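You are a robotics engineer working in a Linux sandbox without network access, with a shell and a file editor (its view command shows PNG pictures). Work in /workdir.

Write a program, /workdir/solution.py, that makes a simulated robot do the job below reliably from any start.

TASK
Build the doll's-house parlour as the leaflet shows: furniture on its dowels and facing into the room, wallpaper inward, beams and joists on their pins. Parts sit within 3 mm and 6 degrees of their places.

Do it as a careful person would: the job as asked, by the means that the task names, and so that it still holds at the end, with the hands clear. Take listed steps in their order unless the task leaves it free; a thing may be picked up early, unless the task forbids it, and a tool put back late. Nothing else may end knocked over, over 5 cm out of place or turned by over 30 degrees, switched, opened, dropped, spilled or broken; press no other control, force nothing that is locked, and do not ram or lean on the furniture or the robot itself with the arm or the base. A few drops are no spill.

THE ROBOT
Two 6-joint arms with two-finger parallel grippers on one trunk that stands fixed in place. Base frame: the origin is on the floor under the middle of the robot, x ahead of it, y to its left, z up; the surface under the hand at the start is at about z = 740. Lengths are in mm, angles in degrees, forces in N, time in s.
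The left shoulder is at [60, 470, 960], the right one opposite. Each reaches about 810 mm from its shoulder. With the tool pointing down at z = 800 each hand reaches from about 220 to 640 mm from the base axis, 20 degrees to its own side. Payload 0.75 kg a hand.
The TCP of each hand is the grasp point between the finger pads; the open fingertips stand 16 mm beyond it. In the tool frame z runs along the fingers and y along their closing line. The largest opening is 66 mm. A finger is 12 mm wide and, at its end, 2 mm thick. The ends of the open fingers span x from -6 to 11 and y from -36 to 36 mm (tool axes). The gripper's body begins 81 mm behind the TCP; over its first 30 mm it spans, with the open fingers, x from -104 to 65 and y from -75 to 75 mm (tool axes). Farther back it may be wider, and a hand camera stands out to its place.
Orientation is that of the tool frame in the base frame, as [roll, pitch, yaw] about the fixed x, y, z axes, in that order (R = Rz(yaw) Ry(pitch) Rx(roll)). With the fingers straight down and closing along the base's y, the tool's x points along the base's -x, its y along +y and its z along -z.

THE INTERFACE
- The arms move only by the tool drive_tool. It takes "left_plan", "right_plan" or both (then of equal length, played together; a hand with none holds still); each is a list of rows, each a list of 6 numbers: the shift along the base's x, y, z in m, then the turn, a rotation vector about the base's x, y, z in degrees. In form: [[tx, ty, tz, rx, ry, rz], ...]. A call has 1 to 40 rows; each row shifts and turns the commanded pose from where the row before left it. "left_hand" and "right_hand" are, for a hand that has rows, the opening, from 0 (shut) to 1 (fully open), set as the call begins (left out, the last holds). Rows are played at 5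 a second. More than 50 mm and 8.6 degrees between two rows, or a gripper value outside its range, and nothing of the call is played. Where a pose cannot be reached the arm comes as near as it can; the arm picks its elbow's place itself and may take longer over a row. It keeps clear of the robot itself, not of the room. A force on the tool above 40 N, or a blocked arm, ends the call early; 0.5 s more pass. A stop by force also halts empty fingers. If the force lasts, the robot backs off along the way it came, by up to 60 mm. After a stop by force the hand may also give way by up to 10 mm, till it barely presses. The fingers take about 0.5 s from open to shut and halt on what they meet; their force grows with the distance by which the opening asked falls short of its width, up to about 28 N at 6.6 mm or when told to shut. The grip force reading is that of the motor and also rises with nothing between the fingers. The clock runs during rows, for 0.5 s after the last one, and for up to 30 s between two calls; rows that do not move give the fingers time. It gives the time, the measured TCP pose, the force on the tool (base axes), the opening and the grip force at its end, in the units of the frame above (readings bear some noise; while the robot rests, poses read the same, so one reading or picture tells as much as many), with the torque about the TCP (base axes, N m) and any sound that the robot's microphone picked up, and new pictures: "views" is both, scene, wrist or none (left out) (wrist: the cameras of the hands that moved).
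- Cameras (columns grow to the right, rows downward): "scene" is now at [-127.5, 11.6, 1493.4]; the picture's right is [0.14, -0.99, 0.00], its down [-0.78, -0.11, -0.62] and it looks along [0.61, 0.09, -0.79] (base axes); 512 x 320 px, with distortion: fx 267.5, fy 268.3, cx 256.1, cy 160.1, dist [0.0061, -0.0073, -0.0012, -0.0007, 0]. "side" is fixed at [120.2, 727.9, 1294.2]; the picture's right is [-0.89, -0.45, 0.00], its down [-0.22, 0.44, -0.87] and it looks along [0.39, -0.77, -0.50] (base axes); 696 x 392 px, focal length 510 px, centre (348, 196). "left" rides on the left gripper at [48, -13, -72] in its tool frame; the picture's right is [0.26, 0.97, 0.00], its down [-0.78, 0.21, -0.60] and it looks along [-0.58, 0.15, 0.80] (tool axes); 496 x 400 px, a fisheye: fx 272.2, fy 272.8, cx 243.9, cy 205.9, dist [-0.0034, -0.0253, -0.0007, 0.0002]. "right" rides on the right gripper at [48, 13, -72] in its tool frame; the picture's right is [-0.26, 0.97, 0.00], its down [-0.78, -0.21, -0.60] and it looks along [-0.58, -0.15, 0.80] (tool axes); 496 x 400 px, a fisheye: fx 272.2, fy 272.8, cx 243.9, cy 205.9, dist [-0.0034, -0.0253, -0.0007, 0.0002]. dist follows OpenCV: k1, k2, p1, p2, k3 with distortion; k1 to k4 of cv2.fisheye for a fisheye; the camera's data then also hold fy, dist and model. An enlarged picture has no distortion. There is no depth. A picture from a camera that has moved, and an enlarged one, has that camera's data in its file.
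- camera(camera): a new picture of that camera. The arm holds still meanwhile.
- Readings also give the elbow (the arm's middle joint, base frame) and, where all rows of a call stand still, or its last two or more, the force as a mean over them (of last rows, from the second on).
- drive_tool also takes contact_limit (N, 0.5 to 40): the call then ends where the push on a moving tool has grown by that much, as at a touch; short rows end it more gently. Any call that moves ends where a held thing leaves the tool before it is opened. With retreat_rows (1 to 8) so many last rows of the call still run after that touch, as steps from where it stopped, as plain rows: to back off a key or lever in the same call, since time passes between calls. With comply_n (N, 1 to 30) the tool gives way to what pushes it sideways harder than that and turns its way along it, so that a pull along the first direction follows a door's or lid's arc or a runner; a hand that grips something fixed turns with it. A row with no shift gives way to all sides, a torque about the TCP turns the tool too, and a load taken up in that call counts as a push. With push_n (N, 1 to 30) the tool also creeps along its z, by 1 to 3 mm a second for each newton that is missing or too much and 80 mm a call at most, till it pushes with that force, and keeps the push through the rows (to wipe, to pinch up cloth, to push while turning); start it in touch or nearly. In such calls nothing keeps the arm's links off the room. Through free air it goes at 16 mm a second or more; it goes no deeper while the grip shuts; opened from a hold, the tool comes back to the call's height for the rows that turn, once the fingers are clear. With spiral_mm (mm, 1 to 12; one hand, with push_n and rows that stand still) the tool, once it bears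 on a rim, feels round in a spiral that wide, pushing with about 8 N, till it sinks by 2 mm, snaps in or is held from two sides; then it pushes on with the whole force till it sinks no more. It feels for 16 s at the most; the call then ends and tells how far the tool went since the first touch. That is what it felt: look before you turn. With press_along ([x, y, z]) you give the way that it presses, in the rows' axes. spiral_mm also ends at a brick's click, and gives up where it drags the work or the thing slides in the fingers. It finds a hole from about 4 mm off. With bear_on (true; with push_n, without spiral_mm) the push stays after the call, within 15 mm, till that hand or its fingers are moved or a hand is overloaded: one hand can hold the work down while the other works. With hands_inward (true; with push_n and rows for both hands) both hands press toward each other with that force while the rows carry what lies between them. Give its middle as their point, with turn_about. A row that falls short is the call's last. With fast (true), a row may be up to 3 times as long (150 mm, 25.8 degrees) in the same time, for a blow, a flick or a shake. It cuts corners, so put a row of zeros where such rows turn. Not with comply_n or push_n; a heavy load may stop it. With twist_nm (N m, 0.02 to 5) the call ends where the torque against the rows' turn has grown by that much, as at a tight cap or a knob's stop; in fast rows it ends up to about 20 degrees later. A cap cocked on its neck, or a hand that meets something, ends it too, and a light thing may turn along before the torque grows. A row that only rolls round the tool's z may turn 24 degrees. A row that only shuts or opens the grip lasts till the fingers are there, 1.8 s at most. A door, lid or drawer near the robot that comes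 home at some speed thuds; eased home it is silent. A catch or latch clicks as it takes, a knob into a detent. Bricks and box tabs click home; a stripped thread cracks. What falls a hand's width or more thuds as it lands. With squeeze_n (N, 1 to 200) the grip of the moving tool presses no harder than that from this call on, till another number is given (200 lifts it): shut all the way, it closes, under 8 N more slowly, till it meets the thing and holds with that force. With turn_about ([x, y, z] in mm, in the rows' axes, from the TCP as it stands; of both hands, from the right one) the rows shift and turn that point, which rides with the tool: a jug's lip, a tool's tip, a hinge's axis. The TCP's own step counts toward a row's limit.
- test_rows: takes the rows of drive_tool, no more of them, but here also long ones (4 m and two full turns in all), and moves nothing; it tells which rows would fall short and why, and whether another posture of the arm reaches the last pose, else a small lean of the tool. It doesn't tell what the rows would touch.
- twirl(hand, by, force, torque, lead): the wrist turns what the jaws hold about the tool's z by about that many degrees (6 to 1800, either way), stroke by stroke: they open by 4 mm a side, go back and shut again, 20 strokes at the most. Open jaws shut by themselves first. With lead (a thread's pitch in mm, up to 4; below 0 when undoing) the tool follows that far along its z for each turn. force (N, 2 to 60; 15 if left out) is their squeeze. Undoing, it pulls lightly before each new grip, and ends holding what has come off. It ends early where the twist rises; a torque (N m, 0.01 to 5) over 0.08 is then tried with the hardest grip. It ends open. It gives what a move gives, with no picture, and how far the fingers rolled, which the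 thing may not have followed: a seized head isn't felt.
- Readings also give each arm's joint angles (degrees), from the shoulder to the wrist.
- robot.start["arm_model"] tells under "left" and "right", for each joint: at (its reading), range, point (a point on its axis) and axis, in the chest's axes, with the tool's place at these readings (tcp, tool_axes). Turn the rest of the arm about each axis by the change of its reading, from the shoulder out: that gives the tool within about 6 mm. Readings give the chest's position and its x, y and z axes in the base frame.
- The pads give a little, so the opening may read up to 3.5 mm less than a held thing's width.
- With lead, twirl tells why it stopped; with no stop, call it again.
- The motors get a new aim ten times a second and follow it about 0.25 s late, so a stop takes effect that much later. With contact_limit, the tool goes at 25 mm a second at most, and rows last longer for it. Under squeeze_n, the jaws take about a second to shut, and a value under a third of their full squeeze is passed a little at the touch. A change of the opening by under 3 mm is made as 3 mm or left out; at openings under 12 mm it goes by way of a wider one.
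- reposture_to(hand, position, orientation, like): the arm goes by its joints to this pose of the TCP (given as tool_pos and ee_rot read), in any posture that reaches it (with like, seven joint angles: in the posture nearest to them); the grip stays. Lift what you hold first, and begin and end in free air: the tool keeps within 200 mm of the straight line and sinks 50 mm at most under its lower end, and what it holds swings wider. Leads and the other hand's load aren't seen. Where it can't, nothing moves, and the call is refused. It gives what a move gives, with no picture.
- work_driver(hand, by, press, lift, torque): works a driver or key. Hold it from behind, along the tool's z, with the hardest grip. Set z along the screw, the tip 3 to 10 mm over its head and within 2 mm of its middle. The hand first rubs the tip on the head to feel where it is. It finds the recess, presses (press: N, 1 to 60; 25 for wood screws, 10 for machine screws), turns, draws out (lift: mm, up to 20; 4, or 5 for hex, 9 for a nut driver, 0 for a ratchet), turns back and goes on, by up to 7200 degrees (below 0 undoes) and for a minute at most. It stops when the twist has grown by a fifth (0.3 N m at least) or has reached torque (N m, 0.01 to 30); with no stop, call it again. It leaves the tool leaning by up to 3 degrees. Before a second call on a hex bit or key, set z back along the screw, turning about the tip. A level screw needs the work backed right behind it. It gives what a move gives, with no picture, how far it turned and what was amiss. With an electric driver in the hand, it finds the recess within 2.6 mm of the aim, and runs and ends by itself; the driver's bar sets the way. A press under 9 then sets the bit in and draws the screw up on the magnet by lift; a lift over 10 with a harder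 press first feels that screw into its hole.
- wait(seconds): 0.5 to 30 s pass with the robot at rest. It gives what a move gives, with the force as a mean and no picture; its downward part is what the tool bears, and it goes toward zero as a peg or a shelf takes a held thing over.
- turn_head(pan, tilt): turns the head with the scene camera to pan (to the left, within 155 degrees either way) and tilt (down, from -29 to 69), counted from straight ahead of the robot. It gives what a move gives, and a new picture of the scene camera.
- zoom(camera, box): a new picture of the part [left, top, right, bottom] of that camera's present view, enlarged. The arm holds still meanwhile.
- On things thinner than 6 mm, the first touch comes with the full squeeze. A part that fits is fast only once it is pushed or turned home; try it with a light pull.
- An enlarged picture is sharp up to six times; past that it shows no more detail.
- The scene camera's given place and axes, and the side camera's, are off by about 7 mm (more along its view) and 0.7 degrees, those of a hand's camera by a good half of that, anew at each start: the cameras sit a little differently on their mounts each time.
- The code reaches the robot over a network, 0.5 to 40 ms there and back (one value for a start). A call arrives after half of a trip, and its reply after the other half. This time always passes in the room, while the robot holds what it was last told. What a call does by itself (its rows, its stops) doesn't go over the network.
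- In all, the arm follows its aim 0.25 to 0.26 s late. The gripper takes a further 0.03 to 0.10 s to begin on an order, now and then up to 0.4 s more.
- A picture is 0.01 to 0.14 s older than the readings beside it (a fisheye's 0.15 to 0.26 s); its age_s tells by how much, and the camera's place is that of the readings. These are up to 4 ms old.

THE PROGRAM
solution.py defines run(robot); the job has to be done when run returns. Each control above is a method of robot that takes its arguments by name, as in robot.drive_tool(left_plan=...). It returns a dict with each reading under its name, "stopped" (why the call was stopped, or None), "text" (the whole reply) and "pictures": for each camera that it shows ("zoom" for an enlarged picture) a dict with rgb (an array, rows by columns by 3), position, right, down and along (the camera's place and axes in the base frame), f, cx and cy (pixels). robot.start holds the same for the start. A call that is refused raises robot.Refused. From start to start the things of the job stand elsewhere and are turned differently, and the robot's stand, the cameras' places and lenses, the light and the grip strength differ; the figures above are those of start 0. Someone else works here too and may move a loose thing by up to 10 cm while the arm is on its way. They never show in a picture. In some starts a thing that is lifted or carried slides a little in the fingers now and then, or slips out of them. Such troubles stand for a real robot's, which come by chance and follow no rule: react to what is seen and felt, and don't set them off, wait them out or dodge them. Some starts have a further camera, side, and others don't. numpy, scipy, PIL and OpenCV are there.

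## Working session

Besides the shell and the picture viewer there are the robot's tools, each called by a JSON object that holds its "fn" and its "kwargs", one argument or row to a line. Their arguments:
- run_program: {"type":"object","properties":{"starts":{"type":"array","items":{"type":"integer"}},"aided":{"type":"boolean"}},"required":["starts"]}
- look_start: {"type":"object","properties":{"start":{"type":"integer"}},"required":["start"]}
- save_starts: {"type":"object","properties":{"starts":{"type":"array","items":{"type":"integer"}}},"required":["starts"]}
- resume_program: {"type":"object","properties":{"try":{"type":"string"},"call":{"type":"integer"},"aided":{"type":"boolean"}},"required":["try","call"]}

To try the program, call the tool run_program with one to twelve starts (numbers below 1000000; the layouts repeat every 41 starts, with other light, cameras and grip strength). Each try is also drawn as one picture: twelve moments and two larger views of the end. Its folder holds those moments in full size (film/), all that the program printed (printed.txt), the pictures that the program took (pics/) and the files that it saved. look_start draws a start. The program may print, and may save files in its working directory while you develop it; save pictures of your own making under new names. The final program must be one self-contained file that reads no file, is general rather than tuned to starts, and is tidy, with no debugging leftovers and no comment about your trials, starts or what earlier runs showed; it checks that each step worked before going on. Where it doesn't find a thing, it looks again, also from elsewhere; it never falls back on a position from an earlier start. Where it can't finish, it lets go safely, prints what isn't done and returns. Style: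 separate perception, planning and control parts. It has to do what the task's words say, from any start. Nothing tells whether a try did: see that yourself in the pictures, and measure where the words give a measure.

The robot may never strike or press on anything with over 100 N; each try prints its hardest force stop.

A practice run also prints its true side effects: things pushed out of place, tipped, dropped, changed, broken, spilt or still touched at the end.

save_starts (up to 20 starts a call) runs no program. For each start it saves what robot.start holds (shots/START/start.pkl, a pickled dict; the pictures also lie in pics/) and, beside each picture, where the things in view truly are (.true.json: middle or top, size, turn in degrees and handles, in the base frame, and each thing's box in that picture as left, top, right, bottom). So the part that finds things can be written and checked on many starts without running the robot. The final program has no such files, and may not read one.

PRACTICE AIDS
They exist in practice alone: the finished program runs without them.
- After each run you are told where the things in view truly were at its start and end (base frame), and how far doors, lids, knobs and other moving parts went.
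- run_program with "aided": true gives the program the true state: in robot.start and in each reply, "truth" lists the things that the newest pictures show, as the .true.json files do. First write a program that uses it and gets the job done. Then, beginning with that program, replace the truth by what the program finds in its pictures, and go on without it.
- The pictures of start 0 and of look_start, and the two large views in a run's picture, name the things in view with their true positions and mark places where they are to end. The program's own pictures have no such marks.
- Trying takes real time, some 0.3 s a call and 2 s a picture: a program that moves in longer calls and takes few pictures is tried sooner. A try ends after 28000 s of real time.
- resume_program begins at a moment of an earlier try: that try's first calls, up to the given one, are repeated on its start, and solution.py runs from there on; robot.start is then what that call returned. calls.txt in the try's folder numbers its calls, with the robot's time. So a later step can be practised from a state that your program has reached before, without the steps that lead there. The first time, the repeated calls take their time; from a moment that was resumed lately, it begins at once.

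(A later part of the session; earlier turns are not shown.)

```bash
cd /workdir && p(){ echo "--- $1"; sed -n "$2p" src/$1; }; p 31_grasps.py 103,113; p 31_grasps.py 150,180; p 33_plans.py 34,38; p 33_plans.py 134,143; p 33_plans.py 178,194; p 33_plans.py 226,235; p 33_plans.py 259,266; p 33_plans.py 278,335; p 42_moves.py 24,56; p 44_job.py 72,92; p 44_job.py 260,268; p 46_build.py 128,140
```

```text
--- 31_grasps.py
    "armchair": [Pinch(0, both(16.8), both(15), (0, 27)), Pinch(0, both(16.8), (9.7, 15.3), (20, 43)),
                 Pinch(1, both(16), (9.2, 15.8), (28, 43))],
    "table": [Pinch(0, both(21), both(3), (26, 33)), Pinch(0, both(13.65), both(3), (0, 7.9)),
              Pinch(2, (8, 20), both(8), (26, 33))],
    "post": [Pinch(0, both(8.75), both(8.75), (0, POST_HEIGHT))],
    "long wall": wall_pinches(94.3, 64), "door wall": wall_pinches(59.2, 29), "window wall": wall_pinches(59.2, 29),
    "beam": by_faces((0, 108.8), both(9), (0, BEAM_HEIGHT), (1, 2))
           + by_pin(36, 2.35, (BEAM_HEIGHT, BEAM_HEIGHT + 8.8)),
    "joist": by_faces((0, 74), both(6.5), (0, 8.7), (1, 2)),
    "post rack": [Pinch(0, -145 + both(16), 272 + both(96), (1, 14))],
    "rails": [Pinch(1, (-45, 40), y + both(3.9), (1, 7.8)) for y in (-330, -220.3)]}
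--- 31_grasps.py
        fingers = hand_pieces(1, width + (3.5 if tiny else 1))[:4]
        palm = np.vstack([hand_pieces(side, 0)[4:] for side in (-1, 1)])
        free = self.own.clearance(palm, poses, 10) > 8
        for nudge in ((1.5, 0, 1.5), (-1.5, 0, 0), (0, 0, -12)):
            free[free] = self.own.clearance(fingers,
                                            poses[free] @ pose(np.array(nudge) * (0.6 if tiny else 1)), 1) > 0.2
        return poses[free], np.full(free.sum(), width), weakness_of(self.kind, poses[free], width)


class Scoops:
    """The ways to take a wall that lies flat: one finger slants in under a free edge, and the wall tips up as the
    fingers shut. Approaches are the tool's poses in the wall's frame before that, and poses those after it.
    """

    def __init__(self, kind):
        half, found = SHAPES[kind].high[0], []
        edges = [(WALL_HEIGHT / 2 * (Z + way * Z), -way * Z, half) for way in (-1, 1)]
        edges += [(WALL_HEIGHT / 2 * Z + way * half * X, -way * X, WALL_HEIGHT / 2) for way in (-1, 1)]
        for (middle, inward, reach), up in itertools.product(edges, (Y, -Y)):
            edge = np.cross(up, inward)
            for along, skew, flip, depth in itertools.product(np.linspace(9 - reach, reach - 9, int(reach / 6)),
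                                                              range(-40, 41, 20), (-1, 1), (8, 12)):
                spot, z = middle + along * edge, turn(skew * up) @ inward
                R = np.c_[np.cross(flip * up, z), flip * up, z]
                grasp = pose(spot - R @ (PAD[0], 0, 16 - depth), R)
                found += [(grasp, motion(np.r_[0, 0, 0, slant * edge], spot - 2 * up) @ shifted(grasp, (SCOOP_GAPE / 2 - 5) * up),
                           slant / 12 + abs(skew) / 30 + abs(along) / reach) for slant in (22, 29, 36, 43)]
        poses, approaches, cost = map(np.array, zip(*found))
        weakness = weakness_of(kind, poses, 4)
        self.poses, self.approaches, self.weakness, self.cost = (
            values[weakness < 6] for values in (poses, approaches, weakness, cost + weakness))
--- 33_plans.py

def blindness(side, tools, head, foot):
    """A cost for tool poses at which a hand's camera looks away from the floor, the more if the hand hides a foot from the head."""
    blind = np.clip(1.1 + 2 * tools[:, 2, :3] @ (-0.58, 0.15 * side, 0.8), 0, 1)
    off_sight = np.linalg.norm(np.cross(tools[:, :3, 3] - 110 * tools[:, :3, 2] - foot, unit(head - foot)), axis=1)
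--- 33_plans.py
        """The few cheapest (cost, hold) by which a hand can scoop up a wall. The lower finger may graze the ground."""
        scoops = SCOOPS[part.name]
        tools = part.pose @ scoops.approaches
        stations = [(tools @ pose(-back * Z), 0)
                    for back in (4, 14, STAND_OFF)] + [(pose(up * Z) @ tools, 0) for up in (30, 90)]
        cost = self._rate(hand, self.obstacles([part]), np.full(len(tools), SCOOP_GAPE), stations)
        cost += scoops.cost + self._wariness(hand, tools)
        return [(cost[k], Hold(hand, scoops.poses[k], 4, scoops.weakness[k], scoops.approaches[k]))
                for k in varied(tools, cost, 6, 20)]

--- 33_plans.py
    def towing(self, hand, M):
        """The best hold on a fixture by which a hand can help to slide the mat by a motion; or None."""
        fixture = POST_RACK if hand.side > 0 else RAILS
        grasps, space = GRASPS[fixture.name], self.space(hand)
        cost = self._rate(hand, self.obstacles([fixture]), grasps.width, taking(grasps.poses)[:3])
        cost += strain(hand.side, space.joints(M @ grasps.poses),
                       space.bend) + grasps.cost + self._wariness(hand, grasps.poses)
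        best = cost.argmin()
        return Hold(hand, grasps.poses[best], grasps.width[best],
                    grasps.cost[best]) if np.isfinite(cost[best]) else None

    def way_out(self, part):
        """How far a part has to be lifted to come well clear of what it stands in."""
        rises = np.arange(0, 150, 4)
        clear = self.obstacles([part]).clearance(part.shape.blocks,
                                                 np.array([shifted(part.pose, r * Z) for r in rises]), 3)
        rise = rises[np.argmax(clear > 1.5)]
--- 33_plans.py
        lasts = {hand: varied(grasps.poses, ends[hand], 400 if part.holder else 90, 4 if part.holder else 7)
                 for hand in hands}

        def extend(cost, chain, chosen, rest, count):
            taker = self.world.other(chain[-1].hand)
            total = np.full(len(grasps.poses), np.inf)
            total[chosen] = cost + 3.5 + rest[chosen] + self._fitting(chain[-1], taker, grasps.poses[chosen], grasps.width[chosen])
            return [(c, chain + [hold]) for c, hold in holds(taker, total, count)]

        def close(cost, chain):
--- 33_plans.py
            space = self.space(hold.hand, obstacles, hold.opening)
            q = space.joints(poses @ hold.grasp @ pose(-back * Z))
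            cost += strain(hold.hand.side, q,
                           space.bend) + ((q[:, 3] / 150) ** 2 + (q[:, 5] / 190) ** 2 + ((q[:, 4] - 60) / 70) ** 2) / 2
            cost += self._wariness(hold.hand, poses @ hold.grasp)
            postures.append((space, q))
        best = np.argsort(cost)[:400]
        best = best[np.isfinite(cost[best])]
--- 33_plans.py
        turns = turns[(turns[:, 2, 2] > 0.9) | (np.arange(len(turns)) % 3 == 0)]
        obstacles = Obstacles([(thing.shape.blocks, thing.pose)
                               for thing in self.world.besides(part, FIXTURES[0], self.world.bench)])
        poses = []
        for R, side in itertools.product(turns, (-1, 1)):
            spots = np.array([(x, side * y, 0) for y in range(0, 330, 40) for x in (-140, -160, -120)])
            at = np.array([pose(spot - (R @ shape.middle) * (1, 1, 0) - (shape.points @ R[2]).min() * Z, R)
                           for spot in spots])
            free = (obstacles.clearance(shape.blocks, at, 20) > 18) & ((at[:, 0, :3] @ shape.points.T).min(1) + at[:, 0, 3] > MAT_X[0] + 6)
            poses += list(at[free][[0, 3, 6][:(free.sum() + 2) // 3]][1 if side > 0 else 0:][:2])
        return np.array(poses).reshape(-1, 4, 4)

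    def racking(self, part):
        """The cheapest plan that stands a held post or wall in an empty slot of its rack; or None."""
        places = [Place(kind, at, RACK_DEPTHS[kind]) for slot in SLOTS for kind, at in slot
                  if kind == part.name in RACK_DEPTHS and self.world.vacant(at)]
        plans = [self.plan(part, place) for place in places]
        return min((plan for plan in plans if plan and plan.place in places), key=lambda plan: plan.cost, default=None)

    def free_spot(self, part):
        """The nearest clear pose on the mat for a held part, turned only about the upright; or None."""
        space, turns = self.space(part.holder), [turn(yaw * Z) @ part.pose[:3, :3] for yaw in range(0, 360, 30)]
        poses = np.array([pose((x, y, 0) - (R @ part.shape.middle) * (1, 1, 0) - (part.shape.points @ R[2]).min() * Z, R)
                          for R in turns for x in (-135, -100, -40, 20) for y in range(-360, 361, 40)])
        q = space.joints(pose(15 * Z) @ poses @ part.hold.grasp)
        cost = strain(space.side, q,
                      space.bend) + np.linalg.norm(q - part.holder.q, axis=1) / 50 + crowding(space.clearance(q), 10)
        return poses[cost.argmin()] if np.isfinite(cost.min()) else None

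    def _by_parking(self, part, picks, ends):
        """A plan that sets a part down where it can be taken again by a better grasp; or None."""
        grasps, obstacles, poses = GRASPS[part.name], self.obstacles([part]), self._parkings(part)

        def legs(hand, tools, widths, cost, stations):
            rated = self._rate(hand, obstacles, np.tile(widths, len(poses)),
                               stations((poses[:, None] @ tools).reshape(-1, 4, 4)))
            return rated.reshape(len(poses), -1) + cost

        onward, options = 30 + 6.0 * (poses[:, 2, 2] < 0.9) + np.abs(poses[:, 1, 3]) / 30, []
        for hand in self.world.hands:
            k = varied(grasps.poses, ends[hand], 50, 7)
            if len(k) and len(poses):
                onward = np.minimum(onward, legs(hand, grasps.poses[k], grasps.width[k],
                                                 ends[hand][k] + 0.6 * grasps.cost[k], taking).min(1))
        for hand in [part.holder] if part.holder else self.world.hands:
            if part.holder:
                k, tools, widths, cost = [0], part.hold.grasp[None], np.array([part.hold.width]), 0
            else:
                k = varied(grasps.poses, picks[hand] + 0.6 * grasps.cost, 40, 7)
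                tools, widths, cost = grasps.poses[k], grasps.width[k], (picks[hand] + 0.6 * grasps.cost)[k]
            if len(tools) and len(poses):
                total = legs(hand, tools, widths, cost, lambda at: leaving(at, 0, HOVER + 3)) + onward[:, None] + 5 + 4 * (poses[:, 2, 2, None] < 0.9)
                spot, best = np.unravel_index(total.argmin(), total.shape)
                options.append(Plan(total.min(), Place(part.name, poses[spot], 0),
                                    [Hold(hand, tools[best], widths[best], grasps.cost[k[best]])]))
        return min((plan for plan in options if np.isfinite(plan.cost)), key=lambda plan: plan.cost, default=None)

    def plan(self, part, place):
--- 42_moves.py
            return None
        found = space.route(space.joints(self.world.tool(hand)), goal)
        if found is None:
            return None
        way, clear = found
        rows = np.r_[0, np.cumsum(np.maximum(space.strides(way) / pace_for(clear[1:]), np.abs(np.diff(way, axis=0)).max(1) / 9))]
        marks = np.linspace(0, rows[-1], int(rows[-1]) + 2)[1:]
        return space.tools(np.array([np.interp(marks, rows, joint) for joint in way.T]).T), np.interp(marks, rows, clear)

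    def travel(self, hand, tool, opening=None, look=False, check=None, purpose=None):
        """Take a hand to a pose. The other hand makes way if it has to; if that is no help, plans shun the pose it was for.

        Before narrows, and before the end if there is a check to make of the view, it stops to look.
        """
        route, other = self._route(hand, tool, opening), self.world.other(hand)
        if route is None and not self.resting(other):
            self.rest(other)
            route = self._route(hand, tool, opening)
        if route is None:
            self.planner.failures[hand].append(tool if purpose is None else purpose)
            raise Trouble(f"no clear way for the {hand.name} hand")
        way, clear = route
        roomy = np.flatnonzero((clear > 17)
                               & (np.linalg.norm(way[:, :3, 3] - tool[:3, 3], axis=1) > (45 if check else 0)))
        if len(roomy) > 3 and (check or clear[roomy[-1]:].min() < 12) and hand in self.eyes.mounts:
            view = self.eyes.from_hand(hand, hand.follow(self._readings(hand, way[:roomy[-1] + 1]),
                                                         opening=opening, look=True))
            way = way[roomy[-1] + 1:]
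            if check:
                check(view)
        return hand.follow(self._readings(hand, way), opening=opening, look=look)

    def resting(self, hand):
--- 44_job.py
    def _close_on(self, part, hold):
        """Bring the open fingers round a part, by sight, and shut them."""
        hand, mover, grasp, planned = hold.hand, self.mover, hold.approach, part.pose
        reply = mover.travel(hand, part.pose @ grasp @ pose(-STAND_OFF * Z), hold.gape, look=True,
                             purpose=part.pose @ grasp,
                             check=None if part.holder else lambda view: self._check_approach(part, view))
        views = [self.eyes.from_hand(hand, reply)]
        if part.holder:
            doubt = spread_of(2.5, 2.5)
            self.watch(part, extra=views)
        else:
            doubt = STANDING
            if self.finder.locate(part, views + [self._head_view(part)], doubt, flips=True).absent:
                raise self._lose(part)
        if np.linalg.norm(gap(planned @ grasp, part.pose @ grasp) * (1, 1, 1, 0.7, 0.7, 0.7)) > 11:
            raise Trouble(f"the {part.name} lies otherwise than was thought")
        for back, share in ((14, 0.3), *[(0, 0.15)] * 4):
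            self.finder.locate(part, [self.eyes.from_hand(hand, mover.glide(hand, part.pose @ grasp @ pose(-back * Z), look=True))], doubt * share)
            reached = inverse(part.pose) @ self.world.tool(hand)
            off = apply(inverse(grasp) @ reached, PAD) - PAD
            gripped = reached @ pose(-off[1] * Y) @ inverse(grasp) @ hold.grasp
--- 44_job.py
    def _views_of(self, part):
        """Views of a part that lies free: from the head, and from the best vantage of each free hand."""
        world, views = self.world, [self._head_view(part)]
        for hand in world.hands:
            vantages = [] if world.load(hand) else self.planner.vantages(hand, part.middle, [world.tool(world.other(hand))])
            if vantages:
                with contextlib.suppress(Trouble):
                    vantage = self.eyes.best_vantage(hand, vantages, part, views)
                    views.append(self.eyes.from_hand(hand, self.mover.travel(hand, vantage, FULL_OPENING, look=True)))
--- 46_build.py
                 or [part for part in self.world.loose() if part.name == place.kind])
        twins = [other for other in step if other is not place and other.kind == place.kind and not other.part]
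        options = []
        for part in parts:
            plan = self.planner.plan(part, place)
            if plan:
                onward = self.planner.plan(parts[part is parts[0]],
                                           twins[0]) if len(parts) == 2 == len(twins) + 1 else plan
                options.append((plan.cost + (onward.cost if onward else 40), part, plan))
        if not options:
            raise Trouble(f"no way to bring a {place.kind} to its place" if parts else f"no {place.kind} was found")
        return min(options, key=lambda option: option[0])[1:]
```

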